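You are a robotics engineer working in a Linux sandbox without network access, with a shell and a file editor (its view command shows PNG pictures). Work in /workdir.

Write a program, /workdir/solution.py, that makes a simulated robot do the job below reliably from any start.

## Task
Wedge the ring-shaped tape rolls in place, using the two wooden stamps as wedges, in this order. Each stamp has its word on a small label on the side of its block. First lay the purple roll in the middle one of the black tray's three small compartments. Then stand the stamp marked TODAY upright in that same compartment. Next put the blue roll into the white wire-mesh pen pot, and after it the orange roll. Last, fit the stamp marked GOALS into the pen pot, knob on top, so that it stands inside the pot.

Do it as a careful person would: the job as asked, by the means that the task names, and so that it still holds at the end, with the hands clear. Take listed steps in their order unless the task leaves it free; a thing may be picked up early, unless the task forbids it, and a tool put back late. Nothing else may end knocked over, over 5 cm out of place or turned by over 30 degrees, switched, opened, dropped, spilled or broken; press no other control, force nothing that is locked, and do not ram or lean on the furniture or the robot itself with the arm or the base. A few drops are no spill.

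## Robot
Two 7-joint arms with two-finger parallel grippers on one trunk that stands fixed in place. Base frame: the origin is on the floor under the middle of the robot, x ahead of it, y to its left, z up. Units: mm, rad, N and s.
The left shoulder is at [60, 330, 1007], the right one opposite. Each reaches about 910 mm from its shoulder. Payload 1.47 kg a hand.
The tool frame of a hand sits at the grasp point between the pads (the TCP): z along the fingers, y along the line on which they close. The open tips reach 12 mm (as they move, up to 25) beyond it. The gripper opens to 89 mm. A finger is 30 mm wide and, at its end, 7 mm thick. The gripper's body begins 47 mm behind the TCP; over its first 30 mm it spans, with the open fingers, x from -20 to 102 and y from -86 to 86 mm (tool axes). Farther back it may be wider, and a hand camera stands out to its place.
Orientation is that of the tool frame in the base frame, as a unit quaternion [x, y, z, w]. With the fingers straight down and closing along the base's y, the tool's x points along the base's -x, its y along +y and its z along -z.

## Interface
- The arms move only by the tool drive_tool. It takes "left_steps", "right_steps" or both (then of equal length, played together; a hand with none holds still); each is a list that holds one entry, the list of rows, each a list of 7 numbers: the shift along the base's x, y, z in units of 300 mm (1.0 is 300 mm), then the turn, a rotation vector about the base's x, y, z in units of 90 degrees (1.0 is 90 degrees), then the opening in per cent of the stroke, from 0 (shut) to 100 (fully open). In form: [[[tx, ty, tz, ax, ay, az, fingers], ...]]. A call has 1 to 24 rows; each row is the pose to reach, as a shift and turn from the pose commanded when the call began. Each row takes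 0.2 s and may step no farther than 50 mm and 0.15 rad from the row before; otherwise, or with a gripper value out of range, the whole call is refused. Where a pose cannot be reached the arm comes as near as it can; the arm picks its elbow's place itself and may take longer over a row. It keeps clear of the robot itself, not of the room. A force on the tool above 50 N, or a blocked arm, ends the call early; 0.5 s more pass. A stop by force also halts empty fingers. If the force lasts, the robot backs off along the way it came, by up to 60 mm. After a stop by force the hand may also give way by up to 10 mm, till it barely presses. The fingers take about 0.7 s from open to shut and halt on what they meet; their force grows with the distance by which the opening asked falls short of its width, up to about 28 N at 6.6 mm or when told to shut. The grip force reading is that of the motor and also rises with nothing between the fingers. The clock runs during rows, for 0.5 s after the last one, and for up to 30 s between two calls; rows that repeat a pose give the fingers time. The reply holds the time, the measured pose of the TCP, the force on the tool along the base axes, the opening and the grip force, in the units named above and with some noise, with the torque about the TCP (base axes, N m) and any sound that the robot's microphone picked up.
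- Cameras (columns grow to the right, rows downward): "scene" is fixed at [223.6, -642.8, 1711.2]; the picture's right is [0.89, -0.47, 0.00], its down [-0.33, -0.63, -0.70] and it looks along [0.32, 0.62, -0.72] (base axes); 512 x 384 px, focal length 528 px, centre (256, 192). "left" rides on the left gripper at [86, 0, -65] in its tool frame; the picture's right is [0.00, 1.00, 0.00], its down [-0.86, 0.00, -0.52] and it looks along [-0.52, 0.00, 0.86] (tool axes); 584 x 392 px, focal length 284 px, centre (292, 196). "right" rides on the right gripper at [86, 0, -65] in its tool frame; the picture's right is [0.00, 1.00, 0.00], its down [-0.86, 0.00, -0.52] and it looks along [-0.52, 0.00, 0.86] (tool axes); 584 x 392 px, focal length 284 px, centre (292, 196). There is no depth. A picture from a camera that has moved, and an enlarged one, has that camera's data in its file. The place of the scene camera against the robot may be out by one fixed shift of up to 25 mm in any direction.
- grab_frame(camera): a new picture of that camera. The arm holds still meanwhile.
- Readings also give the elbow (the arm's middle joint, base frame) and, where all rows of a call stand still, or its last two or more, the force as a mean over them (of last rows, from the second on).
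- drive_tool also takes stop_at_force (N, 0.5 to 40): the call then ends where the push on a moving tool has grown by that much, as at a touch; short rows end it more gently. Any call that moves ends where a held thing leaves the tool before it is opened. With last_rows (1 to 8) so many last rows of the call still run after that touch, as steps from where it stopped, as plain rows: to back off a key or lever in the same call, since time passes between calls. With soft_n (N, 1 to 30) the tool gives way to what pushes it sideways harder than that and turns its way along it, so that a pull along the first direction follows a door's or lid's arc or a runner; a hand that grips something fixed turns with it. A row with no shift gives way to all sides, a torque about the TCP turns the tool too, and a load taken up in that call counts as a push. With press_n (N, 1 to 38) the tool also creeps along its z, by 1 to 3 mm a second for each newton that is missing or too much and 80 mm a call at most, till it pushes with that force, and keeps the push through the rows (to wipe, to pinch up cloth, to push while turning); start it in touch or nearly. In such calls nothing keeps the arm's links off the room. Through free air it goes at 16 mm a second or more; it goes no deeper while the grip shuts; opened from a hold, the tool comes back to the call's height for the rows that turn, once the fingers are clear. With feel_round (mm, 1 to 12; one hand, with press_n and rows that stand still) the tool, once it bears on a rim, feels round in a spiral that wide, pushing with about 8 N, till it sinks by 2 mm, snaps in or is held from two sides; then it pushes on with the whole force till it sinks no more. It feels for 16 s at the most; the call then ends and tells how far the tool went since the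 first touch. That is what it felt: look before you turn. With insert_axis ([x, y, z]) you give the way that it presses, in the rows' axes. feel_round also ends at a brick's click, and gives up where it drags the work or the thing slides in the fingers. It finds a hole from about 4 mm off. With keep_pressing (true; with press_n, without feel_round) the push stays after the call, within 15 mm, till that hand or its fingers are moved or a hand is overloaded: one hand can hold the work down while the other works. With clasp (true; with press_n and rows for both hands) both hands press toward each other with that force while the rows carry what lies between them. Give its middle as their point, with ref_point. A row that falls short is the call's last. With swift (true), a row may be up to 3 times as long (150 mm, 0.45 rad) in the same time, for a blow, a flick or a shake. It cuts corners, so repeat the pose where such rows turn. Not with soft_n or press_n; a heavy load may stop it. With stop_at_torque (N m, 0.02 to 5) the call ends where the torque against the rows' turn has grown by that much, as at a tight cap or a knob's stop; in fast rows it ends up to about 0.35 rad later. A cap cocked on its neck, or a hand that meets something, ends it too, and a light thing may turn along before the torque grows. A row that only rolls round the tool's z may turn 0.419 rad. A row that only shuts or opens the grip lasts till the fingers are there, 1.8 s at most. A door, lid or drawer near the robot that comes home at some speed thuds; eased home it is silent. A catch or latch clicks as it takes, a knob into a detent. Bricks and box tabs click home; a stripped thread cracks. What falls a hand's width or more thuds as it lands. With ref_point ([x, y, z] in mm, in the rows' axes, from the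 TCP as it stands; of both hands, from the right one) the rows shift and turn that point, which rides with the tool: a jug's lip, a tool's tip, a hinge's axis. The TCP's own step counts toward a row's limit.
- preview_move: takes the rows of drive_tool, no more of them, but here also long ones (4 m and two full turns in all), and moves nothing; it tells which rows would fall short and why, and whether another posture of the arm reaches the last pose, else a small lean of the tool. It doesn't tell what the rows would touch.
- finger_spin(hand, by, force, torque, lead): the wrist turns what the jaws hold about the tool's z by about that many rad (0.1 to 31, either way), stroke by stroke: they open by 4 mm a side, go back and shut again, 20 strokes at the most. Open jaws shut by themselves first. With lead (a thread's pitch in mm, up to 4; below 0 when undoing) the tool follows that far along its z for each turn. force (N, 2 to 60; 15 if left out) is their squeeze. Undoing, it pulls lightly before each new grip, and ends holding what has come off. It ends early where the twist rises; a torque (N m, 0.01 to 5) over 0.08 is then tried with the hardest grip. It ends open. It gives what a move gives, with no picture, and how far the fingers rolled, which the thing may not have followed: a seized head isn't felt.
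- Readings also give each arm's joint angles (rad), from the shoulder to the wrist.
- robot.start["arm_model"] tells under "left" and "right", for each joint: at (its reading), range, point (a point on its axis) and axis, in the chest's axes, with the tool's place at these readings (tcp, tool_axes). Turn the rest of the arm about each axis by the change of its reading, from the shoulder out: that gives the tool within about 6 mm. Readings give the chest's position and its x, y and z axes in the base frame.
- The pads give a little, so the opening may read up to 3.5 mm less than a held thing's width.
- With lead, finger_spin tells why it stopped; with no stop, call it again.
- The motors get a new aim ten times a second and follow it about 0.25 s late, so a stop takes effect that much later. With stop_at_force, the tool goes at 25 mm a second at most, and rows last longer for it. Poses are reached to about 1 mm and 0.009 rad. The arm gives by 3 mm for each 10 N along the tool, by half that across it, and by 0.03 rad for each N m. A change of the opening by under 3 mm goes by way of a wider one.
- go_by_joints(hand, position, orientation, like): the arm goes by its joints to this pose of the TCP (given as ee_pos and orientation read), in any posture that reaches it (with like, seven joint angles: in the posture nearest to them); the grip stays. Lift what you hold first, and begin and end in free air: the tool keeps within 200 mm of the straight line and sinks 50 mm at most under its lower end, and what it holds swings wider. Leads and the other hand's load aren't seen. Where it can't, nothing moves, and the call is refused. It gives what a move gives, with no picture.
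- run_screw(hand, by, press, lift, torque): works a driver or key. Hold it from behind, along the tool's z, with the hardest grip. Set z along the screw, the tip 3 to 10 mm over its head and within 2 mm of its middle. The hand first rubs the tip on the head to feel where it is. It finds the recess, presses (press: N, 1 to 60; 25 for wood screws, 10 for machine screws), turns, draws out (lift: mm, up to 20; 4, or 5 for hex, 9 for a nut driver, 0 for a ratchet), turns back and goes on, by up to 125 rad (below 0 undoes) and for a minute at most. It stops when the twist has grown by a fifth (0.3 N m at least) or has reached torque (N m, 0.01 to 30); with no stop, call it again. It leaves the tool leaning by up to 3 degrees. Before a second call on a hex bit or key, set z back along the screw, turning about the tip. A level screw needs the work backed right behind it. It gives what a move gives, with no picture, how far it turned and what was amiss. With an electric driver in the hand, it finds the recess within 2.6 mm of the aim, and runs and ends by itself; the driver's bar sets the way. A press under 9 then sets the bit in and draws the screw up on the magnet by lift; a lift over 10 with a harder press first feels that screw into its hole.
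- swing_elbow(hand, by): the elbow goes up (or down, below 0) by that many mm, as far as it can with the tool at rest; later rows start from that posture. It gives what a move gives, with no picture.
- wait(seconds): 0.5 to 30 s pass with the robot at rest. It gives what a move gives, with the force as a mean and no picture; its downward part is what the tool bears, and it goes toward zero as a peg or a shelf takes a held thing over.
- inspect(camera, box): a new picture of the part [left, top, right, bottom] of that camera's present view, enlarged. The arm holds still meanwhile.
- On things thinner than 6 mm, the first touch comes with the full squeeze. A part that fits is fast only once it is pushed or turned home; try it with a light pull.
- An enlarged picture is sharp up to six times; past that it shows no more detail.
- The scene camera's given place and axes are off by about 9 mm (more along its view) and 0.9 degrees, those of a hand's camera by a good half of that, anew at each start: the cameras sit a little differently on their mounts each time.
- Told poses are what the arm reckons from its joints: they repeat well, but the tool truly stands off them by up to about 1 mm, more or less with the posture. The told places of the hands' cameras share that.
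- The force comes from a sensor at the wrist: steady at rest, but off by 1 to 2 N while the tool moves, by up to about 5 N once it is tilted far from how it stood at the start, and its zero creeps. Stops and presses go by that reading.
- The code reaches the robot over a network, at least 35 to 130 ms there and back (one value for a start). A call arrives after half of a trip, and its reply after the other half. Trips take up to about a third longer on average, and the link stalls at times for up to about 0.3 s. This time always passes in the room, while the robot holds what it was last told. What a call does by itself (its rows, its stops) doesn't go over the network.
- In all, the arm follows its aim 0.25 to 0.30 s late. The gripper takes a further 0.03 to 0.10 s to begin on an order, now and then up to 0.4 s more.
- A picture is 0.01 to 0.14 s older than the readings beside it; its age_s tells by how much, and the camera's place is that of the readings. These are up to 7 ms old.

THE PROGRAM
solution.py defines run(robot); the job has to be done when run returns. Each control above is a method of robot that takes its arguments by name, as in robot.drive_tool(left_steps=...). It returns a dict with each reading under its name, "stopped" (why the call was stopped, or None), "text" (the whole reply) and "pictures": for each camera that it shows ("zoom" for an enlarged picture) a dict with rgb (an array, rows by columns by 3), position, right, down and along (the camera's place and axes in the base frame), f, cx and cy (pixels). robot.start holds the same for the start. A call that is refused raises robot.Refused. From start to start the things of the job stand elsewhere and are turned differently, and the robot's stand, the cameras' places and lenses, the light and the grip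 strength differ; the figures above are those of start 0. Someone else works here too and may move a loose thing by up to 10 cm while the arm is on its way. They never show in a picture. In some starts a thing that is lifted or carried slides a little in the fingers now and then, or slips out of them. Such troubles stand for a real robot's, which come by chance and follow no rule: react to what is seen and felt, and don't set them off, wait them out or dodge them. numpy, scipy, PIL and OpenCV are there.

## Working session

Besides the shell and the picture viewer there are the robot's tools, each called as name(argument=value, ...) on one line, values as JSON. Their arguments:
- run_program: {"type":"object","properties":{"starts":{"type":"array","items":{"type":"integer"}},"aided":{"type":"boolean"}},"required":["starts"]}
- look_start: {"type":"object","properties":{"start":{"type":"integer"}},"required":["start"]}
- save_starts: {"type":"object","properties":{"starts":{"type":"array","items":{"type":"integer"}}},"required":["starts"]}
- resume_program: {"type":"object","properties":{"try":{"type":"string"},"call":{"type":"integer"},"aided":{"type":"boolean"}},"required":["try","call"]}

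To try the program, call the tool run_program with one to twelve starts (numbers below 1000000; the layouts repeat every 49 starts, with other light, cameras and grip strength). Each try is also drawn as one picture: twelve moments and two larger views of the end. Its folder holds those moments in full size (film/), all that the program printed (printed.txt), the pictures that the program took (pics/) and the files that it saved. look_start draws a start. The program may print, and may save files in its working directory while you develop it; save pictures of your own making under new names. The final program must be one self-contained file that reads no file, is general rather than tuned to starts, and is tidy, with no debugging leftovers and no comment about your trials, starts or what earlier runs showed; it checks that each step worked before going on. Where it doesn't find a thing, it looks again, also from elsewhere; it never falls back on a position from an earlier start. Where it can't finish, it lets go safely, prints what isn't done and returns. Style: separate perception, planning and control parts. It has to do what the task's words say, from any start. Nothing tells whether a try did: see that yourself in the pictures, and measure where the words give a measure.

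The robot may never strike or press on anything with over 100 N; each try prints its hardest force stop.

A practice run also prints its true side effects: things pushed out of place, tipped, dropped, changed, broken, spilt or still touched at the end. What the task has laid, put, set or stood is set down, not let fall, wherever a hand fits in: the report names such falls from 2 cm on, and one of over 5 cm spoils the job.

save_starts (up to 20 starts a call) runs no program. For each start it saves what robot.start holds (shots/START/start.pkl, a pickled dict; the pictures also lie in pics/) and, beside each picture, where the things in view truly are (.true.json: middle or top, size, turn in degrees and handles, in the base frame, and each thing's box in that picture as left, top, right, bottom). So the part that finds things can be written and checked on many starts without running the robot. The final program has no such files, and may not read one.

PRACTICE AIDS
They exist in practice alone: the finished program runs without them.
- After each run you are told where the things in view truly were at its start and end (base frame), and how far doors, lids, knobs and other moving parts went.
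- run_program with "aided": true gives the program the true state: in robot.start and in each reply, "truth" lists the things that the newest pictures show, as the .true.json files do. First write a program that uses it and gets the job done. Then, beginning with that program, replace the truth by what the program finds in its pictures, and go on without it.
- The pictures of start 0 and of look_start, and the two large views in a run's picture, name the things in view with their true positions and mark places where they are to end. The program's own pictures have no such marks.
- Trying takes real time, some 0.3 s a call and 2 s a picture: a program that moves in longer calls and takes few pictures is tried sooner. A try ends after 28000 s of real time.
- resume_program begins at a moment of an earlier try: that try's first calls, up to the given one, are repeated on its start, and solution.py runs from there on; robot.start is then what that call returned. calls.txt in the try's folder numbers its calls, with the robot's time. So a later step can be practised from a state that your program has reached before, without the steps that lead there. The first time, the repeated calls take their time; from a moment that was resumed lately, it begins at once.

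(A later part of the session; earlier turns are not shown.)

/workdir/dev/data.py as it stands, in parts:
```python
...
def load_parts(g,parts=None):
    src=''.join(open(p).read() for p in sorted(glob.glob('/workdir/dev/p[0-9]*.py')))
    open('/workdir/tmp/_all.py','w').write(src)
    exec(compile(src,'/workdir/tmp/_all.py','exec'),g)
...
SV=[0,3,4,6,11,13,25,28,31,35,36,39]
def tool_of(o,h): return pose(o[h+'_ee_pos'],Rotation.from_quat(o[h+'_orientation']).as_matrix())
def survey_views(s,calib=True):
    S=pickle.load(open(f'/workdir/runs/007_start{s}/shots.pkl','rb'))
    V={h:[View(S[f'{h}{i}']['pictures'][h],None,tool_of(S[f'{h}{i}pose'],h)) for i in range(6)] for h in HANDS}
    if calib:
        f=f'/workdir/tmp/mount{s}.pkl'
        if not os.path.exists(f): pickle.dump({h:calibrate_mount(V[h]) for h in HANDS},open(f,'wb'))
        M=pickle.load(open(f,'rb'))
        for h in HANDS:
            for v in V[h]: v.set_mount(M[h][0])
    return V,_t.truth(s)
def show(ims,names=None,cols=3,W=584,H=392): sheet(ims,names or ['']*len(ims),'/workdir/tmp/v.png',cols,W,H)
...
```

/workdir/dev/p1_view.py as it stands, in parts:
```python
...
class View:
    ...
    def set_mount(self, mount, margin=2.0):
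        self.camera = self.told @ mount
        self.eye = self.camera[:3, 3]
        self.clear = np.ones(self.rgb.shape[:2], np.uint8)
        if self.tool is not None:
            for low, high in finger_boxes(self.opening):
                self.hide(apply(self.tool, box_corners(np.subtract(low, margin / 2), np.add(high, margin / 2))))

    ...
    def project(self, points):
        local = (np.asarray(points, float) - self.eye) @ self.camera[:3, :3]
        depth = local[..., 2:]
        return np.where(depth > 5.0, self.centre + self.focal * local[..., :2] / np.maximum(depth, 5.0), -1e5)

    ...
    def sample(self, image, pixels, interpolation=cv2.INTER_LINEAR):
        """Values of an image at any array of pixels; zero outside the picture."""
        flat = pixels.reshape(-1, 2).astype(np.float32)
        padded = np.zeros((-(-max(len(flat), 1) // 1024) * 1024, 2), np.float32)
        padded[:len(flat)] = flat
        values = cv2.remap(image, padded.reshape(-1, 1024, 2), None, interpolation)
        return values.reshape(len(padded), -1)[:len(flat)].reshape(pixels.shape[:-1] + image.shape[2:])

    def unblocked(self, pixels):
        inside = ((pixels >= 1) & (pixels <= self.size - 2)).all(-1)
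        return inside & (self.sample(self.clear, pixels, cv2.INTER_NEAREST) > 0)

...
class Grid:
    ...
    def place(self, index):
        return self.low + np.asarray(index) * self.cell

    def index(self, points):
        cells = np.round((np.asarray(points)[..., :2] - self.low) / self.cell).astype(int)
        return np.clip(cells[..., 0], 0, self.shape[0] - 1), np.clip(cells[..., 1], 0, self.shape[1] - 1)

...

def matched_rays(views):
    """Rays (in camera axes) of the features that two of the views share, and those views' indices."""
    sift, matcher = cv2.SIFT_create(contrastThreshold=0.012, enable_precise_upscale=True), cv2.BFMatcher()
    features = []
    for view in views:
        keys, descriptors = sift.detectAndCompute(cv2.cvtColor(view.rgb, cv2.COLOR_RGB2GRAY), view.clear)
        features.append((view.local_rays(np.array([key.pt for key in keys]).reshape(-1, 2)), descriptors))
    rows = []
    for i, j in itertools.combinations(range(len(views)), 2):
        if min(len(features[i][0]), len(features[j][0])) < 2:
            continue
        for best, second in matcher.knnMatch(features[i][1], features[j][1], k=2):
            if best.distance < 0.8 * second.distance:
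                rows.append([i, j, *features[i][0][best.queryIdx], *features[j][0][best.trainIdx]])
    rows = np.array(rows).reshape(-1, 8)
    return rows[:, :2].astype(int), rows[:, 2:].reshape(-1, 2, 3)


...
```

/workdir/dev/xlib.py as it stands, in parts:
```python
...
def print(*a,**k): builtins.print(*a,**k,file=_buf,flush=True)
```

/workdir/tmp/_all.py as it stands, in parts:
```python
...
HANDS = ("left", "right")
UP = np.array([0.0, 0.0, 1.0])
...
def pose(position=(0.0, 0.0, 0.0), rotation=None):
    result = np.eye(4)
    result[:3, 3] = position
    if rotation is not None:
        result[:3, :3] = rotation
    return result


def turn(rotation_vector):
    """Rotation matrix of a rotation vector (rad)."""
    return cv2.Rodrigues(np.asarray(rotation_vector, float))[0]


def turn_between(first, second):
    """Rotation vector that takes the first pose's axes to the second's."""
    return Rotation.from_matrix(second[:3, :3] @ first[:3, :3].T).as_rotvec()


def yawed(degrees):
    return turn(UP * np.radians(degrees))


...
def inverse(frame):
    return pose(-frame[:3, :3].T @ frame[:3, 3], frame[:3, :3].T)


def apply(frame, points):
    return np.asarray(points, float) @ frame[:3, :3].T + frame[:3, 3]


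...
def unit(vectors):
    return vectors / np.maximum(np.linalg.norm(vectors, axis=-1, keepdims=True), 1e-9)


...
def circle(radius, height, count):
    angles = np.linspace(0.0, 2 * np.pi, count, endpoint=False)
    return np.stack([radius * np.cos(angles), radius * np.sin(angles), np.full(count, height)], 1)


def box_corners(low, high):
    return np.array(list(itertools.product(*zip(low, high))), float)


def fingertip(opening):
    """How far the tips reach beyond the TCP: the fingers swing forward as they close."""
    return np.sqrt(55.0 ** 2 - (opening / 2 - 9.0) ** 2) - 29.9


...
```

View /workdir/tmp/v.png

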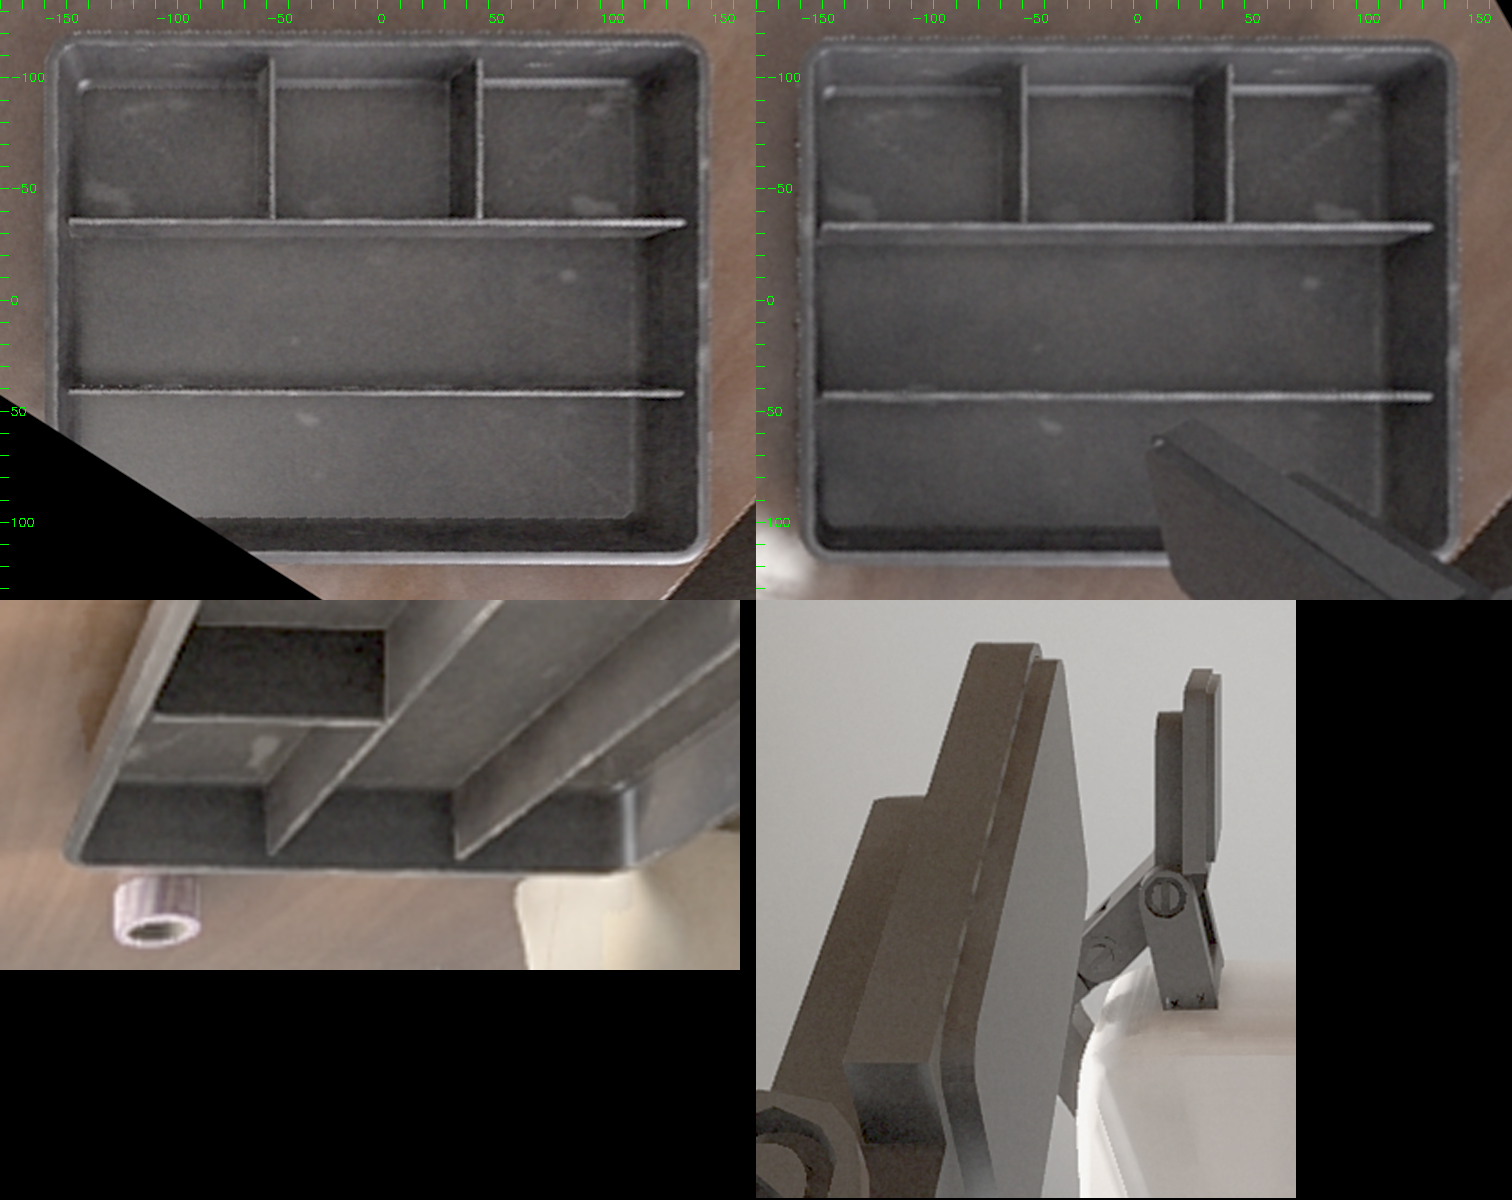

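```bash
cd /workdir; python3 - <<'E'
s=open('dev/p1_view.py').read()
s=s[:s.index('def matched_rays')].rstrip()+'\n'
s=s.replace('''        self.camera = self.told @ mount
''','''        self.camera = self.told @ mount
''')
open('dev/p1_view.py','w').write(s)
E
cat > dev/p2_shapes.py <<'E'


# ======================================================================================
# Perception: models of the things
# ======================================================================================
# A model lists its edges as rows of (point, tangent, cue), in its own frame with the origin
# at the middle of its underside.  A signed cue is measured along (line of sight x tangent).

ANY_STEP, BRIGHT_LINE, DARK_INSIDE, GREY_INSIDE = range(4)


def edge_rows(points, tangents, cue=ANY_STEP):
    return np.column_stack([points, np.broadcast_to(tangents, points.shape), np.full(len(points), cue)])


def line_edge(start, end, spacing, cue=ANY_STEP):
    start, end = np.array(start, float), np.array(end, float)
    count = max(2, int(np.linalg.norm(end - start) / spacing))
    return edge_rows(start + np.outer((np.arange(count) + 0.5) / count, end - start), unit(end - start), cue)


def circle_edge(radius, height, count, cue=ANY_STEP):
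    points = circle(radius, height, count)
    return edge_rows(points, unit(np.cross(UP, points)), cue)


def facing(edges, eye):
    """Which points of an upright round wall are turned toward the eye."""
    return np.sum(edges[:, :2] * (eye[:2] - edges[:, :2]), 1) > 0


class Fingers:
    """The outline of both fingers, in the tool frame."""

    PLATE, BACKING, PAD, TIP = (15.0, 7.0), (8.5, 13.0), (14.0, 0.0, 1.0), 0.0

    def __init__(self, opening):
        tip, pad, rows = fingertip(opening) + self.TIP, opening / 2, []
        (plate_x, plate_y), (back_x, back_y), (pad_x, pad_y, pad_z) = self.PLATE, self.BACKING, self.PAD
        lines = (((back_x, back_y, -36), (back_x, back_y, -18)), ((plate_x, plate_y, -12), (plate_x, plate_y, -3)),
                 ((plate_x, plate_y - 1, 0), (plate_x, 3, 0)), ((10, pad_y, -pad_z), (-10, pad_y, -pad_z)),
                 ((-pad_x, pad_y, -7), (-pad_x, pad_y, -34)))
        for side in (-1, 1):
            for ends in lines:
                start, end = (np.add(ends, [0, pad, tip]) * [1, side, 1])[::side]
                rows.append(line_edge(start, end, 1.0 if abs(start[1] - end[1]) > 0 else 2.0, DARK_INSIDE))
        self.rows = np.vstack(rows)

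    def edges(self, eye):
        return self.rows


class Roll:
    """A tape roll on a white core."""

    RADIUS, CORE = 21.0, 16.1

    def __init__(self, height):
        self.height = height
        self.width = 2 * self.RADIUS
        self.middle = UP * height / 2
        self.solids = [np.vstack([circle(self.RADIUS, z, 24) for z in (0.0, height)])]
        self.level = height
        self.pattern = np.vstack([circle_edge(self.RADIUS, height, 64), circle_edge(self.CORE, height, 64)])

    def edges(self, eye):
        near, far = (self.height, 0.0) if eye[2] > self.height / 2 else (0.0, self.height)
        foot = circle_edge(self.RADIUS, far, 40)
        return np.vstack([circle_edge(self.RADIUS, near, 40), circle_edge(self.CORE, near, 32), foot[facing(foot, eye)]])


class Pot:
    """The wire-mesh pen pot."""

    RADIUS, INNER, HEIGHT, FLOOR = 40.0, 36.5, 98.0, 4.0
    RIM, RIM_HEIGHT, RIM_HALF_WIDTH, RIM_HALF_HEIGHT, FOOT = 38.5, 96.0, 1.5, 2.0, 38.5

    def __init__(self):
        self.middle = UP * self.HEIGHT / 2
        self.solids = [np.vstack([circle(self.RADIUS, z, 32) for z in (0.0, self.HEIGHT)])]
        self.level = self.RIM_HEIGHT
        self.pattern = np.vstack([circle_edge(self.RIM + side, self.level, 96) for side in (-1.5, 1.5)])

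    def edges(self, eye):
        rim, foot = circle_edge(self.RIM, self.RIM_HEIGHT, 60), circle_edge(self.FOOT, 0.5, 48)
        half = np.array([self.RIM_HALF_WIDTH, self.RIM_HALF_WIDTH, self.RIM_HALF_HEIGHT])
        across = unit(np.cross(rim[:, :3] - eye, rim[:, 3:6]) * half) * half
        return np.vstack([edge_rows(rim[:, :3] + side * across, rim[:, 3:6]) for side in (-1, 1)]
                         + [foot[facing(foot, eye)]])


class Tray:
    """The tray: two long compartments and, along its -y side, three small ones."""

    HALF_LENGTH, HALF_WIDTH, HEIGHT, FLOOR, LIP = 150.0, 120.0, 35.0, 4.0, 33.5
    LONG_WALL, CROSS_WALL, WALL_HEIGHT = 38.5, 47.0, 30.0
    CELL = np.array([0.0, -73.0, FLOOR])             # middle of the middle small compartment

    def __init__(self):
        x, y, z = self.HALF_LENGTH, self.HALF_WIDTH, self.LIP
        sides = (((14 - x, -y), (x - 14, -y)), ((x, 14 - y), (x, y - 14)),
                 ((x - 14, y), (14 - x, y)), ((-x, y - 14), (-x, 14 - y)))
        self.walls = ([((14 - x, side * self.LONG_WALL), (x - 14, side * self.LONG_WALL)) for side in (-1, 1)]
                      + [((side * self.CROSS_WALL, -self.LONG_WALL - 3), (side * self.CROSS_WALL, 14 - y))
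                         for side in (-1, 1)])
        self.rows = np.vstack([line_edge((*a, z), (*b, z), 8.0, GREY_INSIDE) for a, b in sides]
                              + [line_edge((*a, self.WALL_HEIGHT), (*b, self.WALL_HEIGHT), spacing, BRIGHT_LINE)
                                 for (a, b), spacing in zip(self.walls, (6.0, 6.0, 2.5, 2.5))])
        self.middle = UP * self.HEIGHT / 2
        self.solids = [box_corners((-x, -y, 0.0), (x, y, self.HEIGHT))]
        self.level, self.pattern = (z + self.WALL_HEIGHT) / 2, self.rows

    def edges(self, eye):
        return self.rows


class Stamp:
    """A wooden stamp: a block with a pear-shaped knob."""

    HALF = np.array([31.0, 15.5])
    FOOT, SHOULDER, HEIGHT = 3.0, 20.0, 78.0         # the block lies between foot and shoulder
    KNOB, KNOB_RADIUS = 62.5, 15.5
    NECK, NECK_RADIUS = 36.0, 7.5

    def __init__(self):
        self.height = self.HEIGHT
        self.width = 2 * self.KNOB_RADIUS
        self.middle = UP * self.KNOB
        heights = np.linspace(self.SHOULDER, self.KNOB, 9)
        radii = np.interp(heights, (self.SHOULDER, self.NECK, self.KNOB), (8.5, self.NECK_RADIUS, self.KNOB_RADIUS))
        self.balls = np.column_stack([heights, radii])
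        head = [circle(self.KNOB_RADIUS * np.cos(a), self.KNOB + self.KNOB_RADIUS * np.sin(a), 16)
                for a in np.radians((-30, 0, 30, 55, 80))]
        self.solids = [box_corners((*-self.HALF, 0.0), (*self.HALF, self.SHOULDER)),
                       np.vstack(head + [circle(self.NECK_RADIUS, self.NECK, 16)]),
                       np.vstack([circle(8.5, z, 16) for z in (self.SHOULDER, self.NECK)])]
        self.level = self.KNOB
        self.pattern = circle_edge(self.KNOB_RADIUS + 0.5, self.KNOB, 64)

    def edges(self, eye):
        block = self.block_edges(eye)
        sight = unit(eye - block[:, :3])
        to_ball = np.outer(self.balls[:, 0], UP) - block[:, None, :3]
        along = np.maximum(np.einsum("nbi,ni->nb", to_ball, sight), 0.0)
        gap = np.linalg.norm(to_ball - along[..., None] * sight[:, None], axis=2)
        return np.vstack([block[(gap > self.balls[:, 1] + 1.0).all(1)], self.knob_edge(eye)])

    def block_edges(self, eye):
        """The block's edges that part a face turned to the eye from one turned away."""
        low, high = np.array([*-self.HALF, self.FOOT]), np.array([*self.HALF, self.SHOULDER])
        bounds, seen, rows = (low, high), (eye < low, eye > high), []
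        for axis, first, second in itertools.product(range(3), (0, 1), (0, 1)):
            i, j = (axis + 1) % 3, (axis + 2) % 3
            if seen[first][i] != seen[second][j]:
                start, end = low + 2.5, high - 2.5
                start[i] = end[i] = bounds[first][i] + (0.3 - 0.6 * first)
                start[j] = end[j] = bounds[second][j] + (0.3 - 0.6 * second)
                rows.append(line_edge(start, end, 2.5))
        return np.vstack(rows) if rows else np.zeros((0, 7))

    def knob_edge(self, eye):
        """The outline of the knob's round head."""
        to_eye = eye - self.middle
        ratio, sight = self.KNOB_RADIUS / np.linalg.norm(to_eye), unit(to_eye)
        first = unit(np.cross(sight, np.eye(3)[np.argmin(np.abs(sight))]))
        around = circle(1.0, 0.0, 40) @ np.array([first, np.cross(sight, first), sight])
        normals = around * np.sqrt(max(1 - ratio ** 2, 0.0)) + sight * ratio
        rows = edge_rows(self.middle + self.KNOB_RADIUS * normals, np.cross(sight, around))
        return rows[normals[:, 2] > -0.25]


@dataclass
class Thing:
    name: str
    shape: object
    pose: np.ndarray
    support: float = 0.0                             # share of its edges that the last fit found

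    @property
    def middle(self):
        return apply(self.pose, self.shape.middle)

    def solids(self):
        return [apply(self.pose, solid) for solid in self.shape.solids]
E
cat > dev/p3_fit.py <<'E'


# ======================================================================================
# Perception: fitting models to the edges in pictures
# ======================================================================================

CHANNELS = np.array([[0.33, 0.34, 0.33], [1.3, -1.3, 0.0], [0.0, 1.3, -1.3]], np.float32)   # brightness, two hues
EDGE_STRENGTH = 0.035                                # change of log colour per pixel that counts as an edge

# How far a pose may stray from its first guess: shift in mm, then turn in rad, along the base axes.
STANDING = np.array([30.0, 30.0, 0.01, 1e-4, 1e-4, 0.5])
FLAT = np.array([30.0, 30.0, 10.0, 0.05, 0.05, 0.5])
FREE = np.array([10.0, 10.0, 10.0, 0.3, 0.3, 0.3])
MOUNT_SPREAD = np.array([4.0, 4.0, 4.0, 0.01, 0.01, 0.01])


class EdgeSearch:
    """The strength of a picture's edges along short lines across a model's edges."""

    STEP = 0.5

    def __init__(self, view, shape, frame, reach):
        rows = shape.edges(apply(inverse(frame), view.eye))
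        points, tangents = apply(frame, rows[:, :3]), rows[:, 3:6] @ frame[:3, :3].T
        pixels = view.project(points)
        along = unit(view.project(points + tangents) - pixels)
        across = along[:, ::-1] * [-1.0, 1.0]
        if isinstance(shape, Fingers):
            keep = ((pixels > 4) & (pixels < view.size - 5)).all(1)
        else:
            keep = view.unblocked(pixels + 2 * across) & view.unblocked(pixels - 2 * across)
        self.share = float(keep.mean()) if len(keep) else 0.0
        self.points, pixels, along, across = points[keep], pixels[keep], along[keep], across[keep]
        local = (self.points - view.eye) @ view.camera[:3, :3]
        slope = np.column_stack([across, -np.sum(across * local[:, :2], 1) / local[:, 2]])
        self.gradient = (slope * view.focal / local[:, 2:]) @ view.camera[:3, :3].T      # pixels per mm
        self.reach = np.clip(reach * np.linalg.norm(self.gradient, axis=1), 1.5, 30.0)
        count = int((self.reach.max(initial=0.0) + 1.0) / self.STEP)
        self.offsets = np.arange(-count, count + 1) * self.STEP
        self.strength = self.measure(view, pixels, along, across, rows[keep, 6])

    def measure(self, view, pixels, along, across, cues):
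        offsets = np.arange(-(len(self.offsets) // 2) - 4, len(self.offsets) // 2 + 5) * self.STEP
        lines = pixels[:, None] + offsets[:, None] * across[:, None]
        colours = np.mean([view.sample(view.colour, lines + side * along[:, None]) for side in (-1.2, 0.0, 1.2)], 0)
        colours = colours @ CHANNELS.T
        step = (colours[:, 5:-3] - colours[:, 3:-5]) / (2 * self.STEP)
        any_step = np.linalg.norm(step, axis=2)
        line = (colours[:, 4:-4, 0] - (colours[:, 8:, 0] + colours[:, :-8, 0]) / 2) / 2
        warmer = step[..., 1] + step[..., 2]
        by_cue = np.stack([any_step, line, step[..., 0], np.where(warmer > 0, np.minimum(any_step, 2 * warmer), 0.0)])
        inside = ((lines[:, 4:-4] > 2) & (lines[:, 4:-4] < view.size - 3)).all(-1)
        return np.maximum(by_cue[cues.astype(int), np.arange(len(cues))], 0.0) * inside

    def nearest_edges(self):
        """For each point, the offset in pixels of the edge that suits it best, and a weight of 0 to 1."""
        before, middle, after = self.strength[:, :-2], self.strength[:, 1:-1], self.strength[:, 2:]
        offsets = self.offsets[1:-1]
        peaks = (middle >= before) & (middle > after) & (np.abs(offsets) <= self.reach[:, None])
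        merit = peaks * middle / (middle + 3 * EDGE_STRENGTH) * np.exp(-(offsets / self.reach[:, None]) ** 2)
        best = np.arange(len(merit)), merit.argmax(1) if merit.size else np.zeros(0, int)
        bend = np.maximum(2 * middle[best] - before[best] - after[best], 1e-9)
        offset = offsets[best[1]] + self.STEP * np.clip((after[best] - before[best]) / (2 * bend), -0.5, 0.5)
        strength = middle[best] * peaks[best]
        return offset, strength ** 2 / (strength ** 2 + EDGE_STRENGTH ** 2)

    def equations(self, pivot):
        """Weighted rows and right sides for a small motion of the model about the pivot."""
        offset, weight = self.nearest_edges()
        weight = np.sqrt(weight / (1 + (offset / (0.4 * self.reach)) ** 2))
        rows = np.hstack([self.gradient, np.cross(self.points - pivot, self.gradient)])
        return rows * weight[:, None], offset * weight


def moved(frame, twist):
    return pose(frame[:3, 3] + twist[:3], turn(twist[3:]) @ frame[:3, :3])


def twist_between(first, second):
    return np.r_[second[:3, 3] - first[:3, 3], turn_between(first, second)]


def edge_support(shape, frame, views):
    """Share of the model's visible edge points that lie on an edge, and the largest share that is visible."""
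    found, visible = [np.zeros(0)], 0.0
    for view in views:
        search = EdgeSearch(view, shape, frame, 0.9)
        found.append(search.nearest_edges()[1])
        visible = max(visible, search.share)
    found = np.concatenate(found)
    return float(found.sum() / max(len(found), 20)), visible


def fit_pose(shape, guess, views, spread=STANDING, reaches=(4.0, 4.0, 2.5, 1.5, 1.0, 1.0)):
    """The pose near the guess at which the model's edges lie on those of the pictures."""
    frame = guess
    for reach in reaches:
        rows, sides = [np.diag(1 / spread)], [twist_between(frame, guess) / spread]
        for view in views:
            row, side = EdgeSearch(view, shape, frame, reach).equations(frame[:3, 3])
            rows.append(row)
            sides.append(side)
        frame = moved(frame, np.linalg.lstsq(np.vstack(rows), np.concatenate(sides), rcond=None)[0])
    return frame


def calibrate(views, things, reaches, mounts):
    """Fit the mounts of both hand cameras and the standing things together; the fingers serve as gauges.

    views maps each hand to its pictures.  The things' poses and the mounts are updated in place.
    """
    count = 6 * (len(HANDS) + len(things))
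    guesses = [thing.pose for thing in things]
    for reach in reaches:
        spread = np.concatenate([MOUNT_SPREAD] * len(HANDS) + [STANDING] * len(things))
        strayed = ([twist_between(mounts[hand], np.eye(4)) for hand in HANDS]
                   + [twist_between(thing.pose, guess) for thing, guess in zip(things, guesses)])
        normal, side = np.diag(1 / spread ** 2), np.concatenate(strayed) / spread ** 2
        for h, hand in enumerate(HANDS):
            for view in views[hand]:
                models = [(Fingers(view.opening), view.tool)] + [(thing.shape, thing.pose) for thing in things]
                for k, (shape, frame) in enumerate(models):
                    search = EdgeSearch(view, shape, frame, reach)
                    own, offsets = search.equations(frame[:3, 3])
                    rows = np.zeros((len(offsets), count))
                    rows[:, 6 * h:6 * h + 6] = -search.equations(view.eye)[0] @ np.kron(np.eye(2), view.told[:3, :3])
                    if k:
                        rows[:, 6 * (len(HANDS) + k - 1):6 * (len(HANDS) + k)] = own
                    normal += rows.T @ rows
                    side += rows.T @ offsets
        twists = np.linalg.solve(normal, side).reshape(-1, 6)
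        for hand, twist in zip(HANDS, twists):
            mounts[hand] = moved(mounts[hand], twist)
            for view in views[hand]:
                view.set_mount(mounts[hand])
        for thing, twist in zip(things, twists[len(HANDS):]):
            thing.pose = moved(thing.pose, twist)
E
cat >> dev/data.py <<'E'
def true_things(T):
    c=T['cell']; R=yawed(c['yaw']); L=[Thing('tray',Tray(),pose(np.array(c['top'])-R@Tray.CELL,R))]
    for n,hh in(('purple',20),('blue',15),('orange',10)): L.append(Thing(n,Roll(hh),pose([*T[n]['centre'][:2],750])))
    L.append(Thing('pot',Pot(),pose([*T['pot']['centre'][:2],750])))
    for t in T['stamps']: L.append(Thing('stamp',Stamp(),pose([*t['centre'][:2],750],yawed(t['yaw']))))
    return L
def draw(view,models,k=1,crop=None,gamma=0.7):
    im=(255*(view.rgb/255.)**gamma).astype(np.uint8); im=cv2.resize(im,None,fx=k,fy=k,interpolation=cv2.INTER_CUBIC)
    for shape,fr in models:
        r=shape.edges(apply(inverse(fr),view.eye)); p=view.project(apply(fr,r[:,:3])); ok=view.unblocked(p)
        for q,o in zip(p,ok):
            if abs(q).max()<3000: cv2.circle(im,tuple(np.round(((q+0.5)*k-0.5)*16).astype(int).tolist()),12,(0,255,0) if o or isinstance(shape,Fingers) else (255,0,0),-1,cv2.LINE_AA,4)
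    if crop is not None:
        c=view.project(crop[0])*k; w,h=crop[1:]; x=int(np.clip(c[0]-w/2,0,max(0,im.shape[1]-w))); y=int(np.clip(c[1]-h/2,0,max(0,im.shape[0]-h))); im=im[y:y+h,x:x+w]
    return im
E
sed -i 's/def survey_views(s,calib=True)/def survey_views(s,calib=False)/' dev/data.py; rm -f tmp/mount*.pkl
cat > tmp/t3.py <<'E'
import sys; sys.path.insert(0,'/workdir/dev')
from data import *
for s in SV:
    V,T=survey_views(s); L=true_things(T); L0=[t.pose for t in L]; M={h:np.eye(4) for h in HANDS}; t=time.time()
    calibrate(V,L,(9,9,7,7,5,5,4,3,2,2,1.5,1,1,1),M)
    print(s,*[np.r_[M[h][:3,3],np.degrees(Rotation.from_matrix(M[h][:3,:3]).as_rotvec())] for h in HANDS],'%.1fs'%(time.time()-t))
    print('    ',*[(t.pose-p)[:2,3].round(1) for t,p in zip(L,L0)],np.array([edge_support(t.shape,t.pose,V['left']+V['right'])[0] for t in L]))
    pickle.dump({h:(M[h],) for h in HANDS},open(f'tmp/mount{s}.pkl','wb'))
    if s==28:
        v=V['right'][0]; m=[(t.shape,t.pose) for t in L]
        show([draw(v,m+[(Fingers(88.9),v.tool)],3,(apply(v.tool,[0,-50,0]),584,392)),draw(v,m,6,(L[5].middle,584,392)),draw(v,m,6,(L[1].middle,584,392)),draw(V['left'][3],m,4,(L[4].middle,584,392)),draw(V['left'][4],m,3,(apply(L[0].pose,Tray.CELL),584,392)),draw(v,m,6,(L[6].middle,584,392))])
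E
python3 tmp/t3.py
```

```text
0 [ 3.23 -4.97 -3.8  -0.01  0.   -0.34] [-0.13 -2.74 -8.99  0.05 -0.   -0.43] 2.7s
     [-4.7 -0.5] [-0.7  0.9] [-0.9  0.2] [-1.2  0. ] [-1.3 -1.4] [-0.5  0.2] [-0.5  0.6] [0.83 0.91 0.92 0.94 0.84 0.9  0.89]
3 [-1.2   0.49 -2.74 -0.64 -0.4   0.14] [-4.08  2.84 -4.09 -0.29 -0.28 -0.15] 2.9s
     [-1.6  3.5] [-0.5  0.3] [-0.   0.6] [0.2 0.2] [ 1.4 -0.3] [-0.4 -0. ] [-0.9  0.5] [0.78 0.72 0.77 0.83 0.72 0.9  0.88]
4 [ 5.53 -4.82  1.   -0.1  -0.02  0.24] [ -0.96  -4.14 -16.48  -0.22   0.51  -0.09] 3.1s
     [-0.8  5. ] [-0.9  0.8] [-1.1  0.8] [-1.2  0.3] [0.4 0.6] [-0.6  1. ] [-0.3  0.8] [0.8  0.9  0.86 0.95 0.71 0.92 0.94]
6 [-1.32 -2.15  1.79 -0.33  0.12  0.32] [-4.47  2.81  0.59  0.22 -0.09  0.33] 3.0s
     [-2.  -2.6] [-0.1  0.7] [-0.   0.1] [-0.6 -0.1] [-1.7 -0.2] [-0.3  1. ] [-0.3  0.6] [0.78 0.94 0.86 0.9  0.69 0.95 0.94]
11 [ 3.89 -3.04  1.66  0.09 -0.08 -0.03] [-6.3  -0.5  -2.67 -0.51  0.62  0.27] 1.9s
     [3.2 2.2] [ 1. -1.] [ 1.2 -0.1] [1.  0.4] [-0.1 -1.9] [ 0.6 -1.1] [ 0.2 -0.6] [0.79 0.9  0.92 0.96 0.83 0.93 0.94]
13 [-2.05  1.36  7.09 -0.25  0.64 -0.1 ] [ 0.51 -0.94  0.98 -0.84  0.08  0.21] 2.3s
     [0.6 0.2] [-1.2 -0.3] [-0.5 -0.4] [-0.4 -0.7] [ 1.4 -1. ] [-0.8 -0.2] [-0.7 -0.8] [0.74 0.91 0.86 0.87 0.68 0.96 0.95]
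25 [-0.52  1.48  0.48 -0.44 -0.11 -0.  ] [-1.34 -1.63 -7.15  0.05  0.51 -0.12] 2.9s
     [-0.5  3.7] [ 0.4 -0.1] [ 0.2 -0.2] [ 0.1 -0.3] [-1.1 -1. ] [0.6 0.1] [ 0.5 -0.2] [0.85 0.97 0.96 0.95 0.84 0.88 0.87]
28 [ 2.11 -1.76 -0.47  0.37 -0.21 -0.29] [-0.8  -3.41 -9.45 -0.26 -0.36 -0.07] 1.9s
     [-2.5 -2.6] [ 0.5 -0.2] [1.1 0.5] [1.5 0.4] [-0.4 -1.4] [0.2 0.2] [0.6 0.3] [0.83 0.94 0.98 0.96 0.82 0.88 0.94]
31 [-2.31  2.54 -3.99 -0.71 -0.18 -0.34] [-4.77  0.33 -4.72 -0.15 -0.3  -0.31] 1.6s
     [-0.2  3.2] [ 0.9 -0.2] [1.3 0.1] [-1.5  3.1] [ 0.7 -2.3] [ 0.5 -0.3] [ 0.6 -0.1] [0.83 0.93 0.89 0.83 0.73 0.85 0.96]
35 [ 0.82  1.1  -2.97 -0.14 -0.25 -1.1 ] [ 2.49 -3.32 -5.39 -0.46 -0.05  0.24] 1.7s
     [-3.5 -0.6] [-0.1 -0.7] [ 0.4 -1.2] [ 0.6 -1.3] [-0.6  0.2] [-0.3 -0.5] [-0.5  0.1] [0.84 0.93 0.91 0.95 0.82 0.9  0.94]
36 [ 4.67 -2.28  4.54  0.53  0.15  0.42] [ 0.97 -2.13 -5.95  0.51  0.41  0.03] 1.7s
     [-2.   0.2] [ 1.2 -0.8] [1.4 0.2] [1.4 0. ] [2.4 0.2] [ 0.1 -1.3] [ 0.4 -0.3] [0.85 0.86 0.89 0.95 0.73 0.9  0.92]
39 [-3.43 -2.59 -3.65  0.17  0.13 -0.36] [-3.87  0.68 -9.59  0.01  0.05 -0.09] 3.0s
     [-2.5 -2.9] [0.3 0.8] [-0.4  1.1] [-1.   0.8] [-0.3 -0.3] [0.2 1.1] [0.7 0.7] [0.79 0.94 0.96 0.94 0.78 0.9  0.97]
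```

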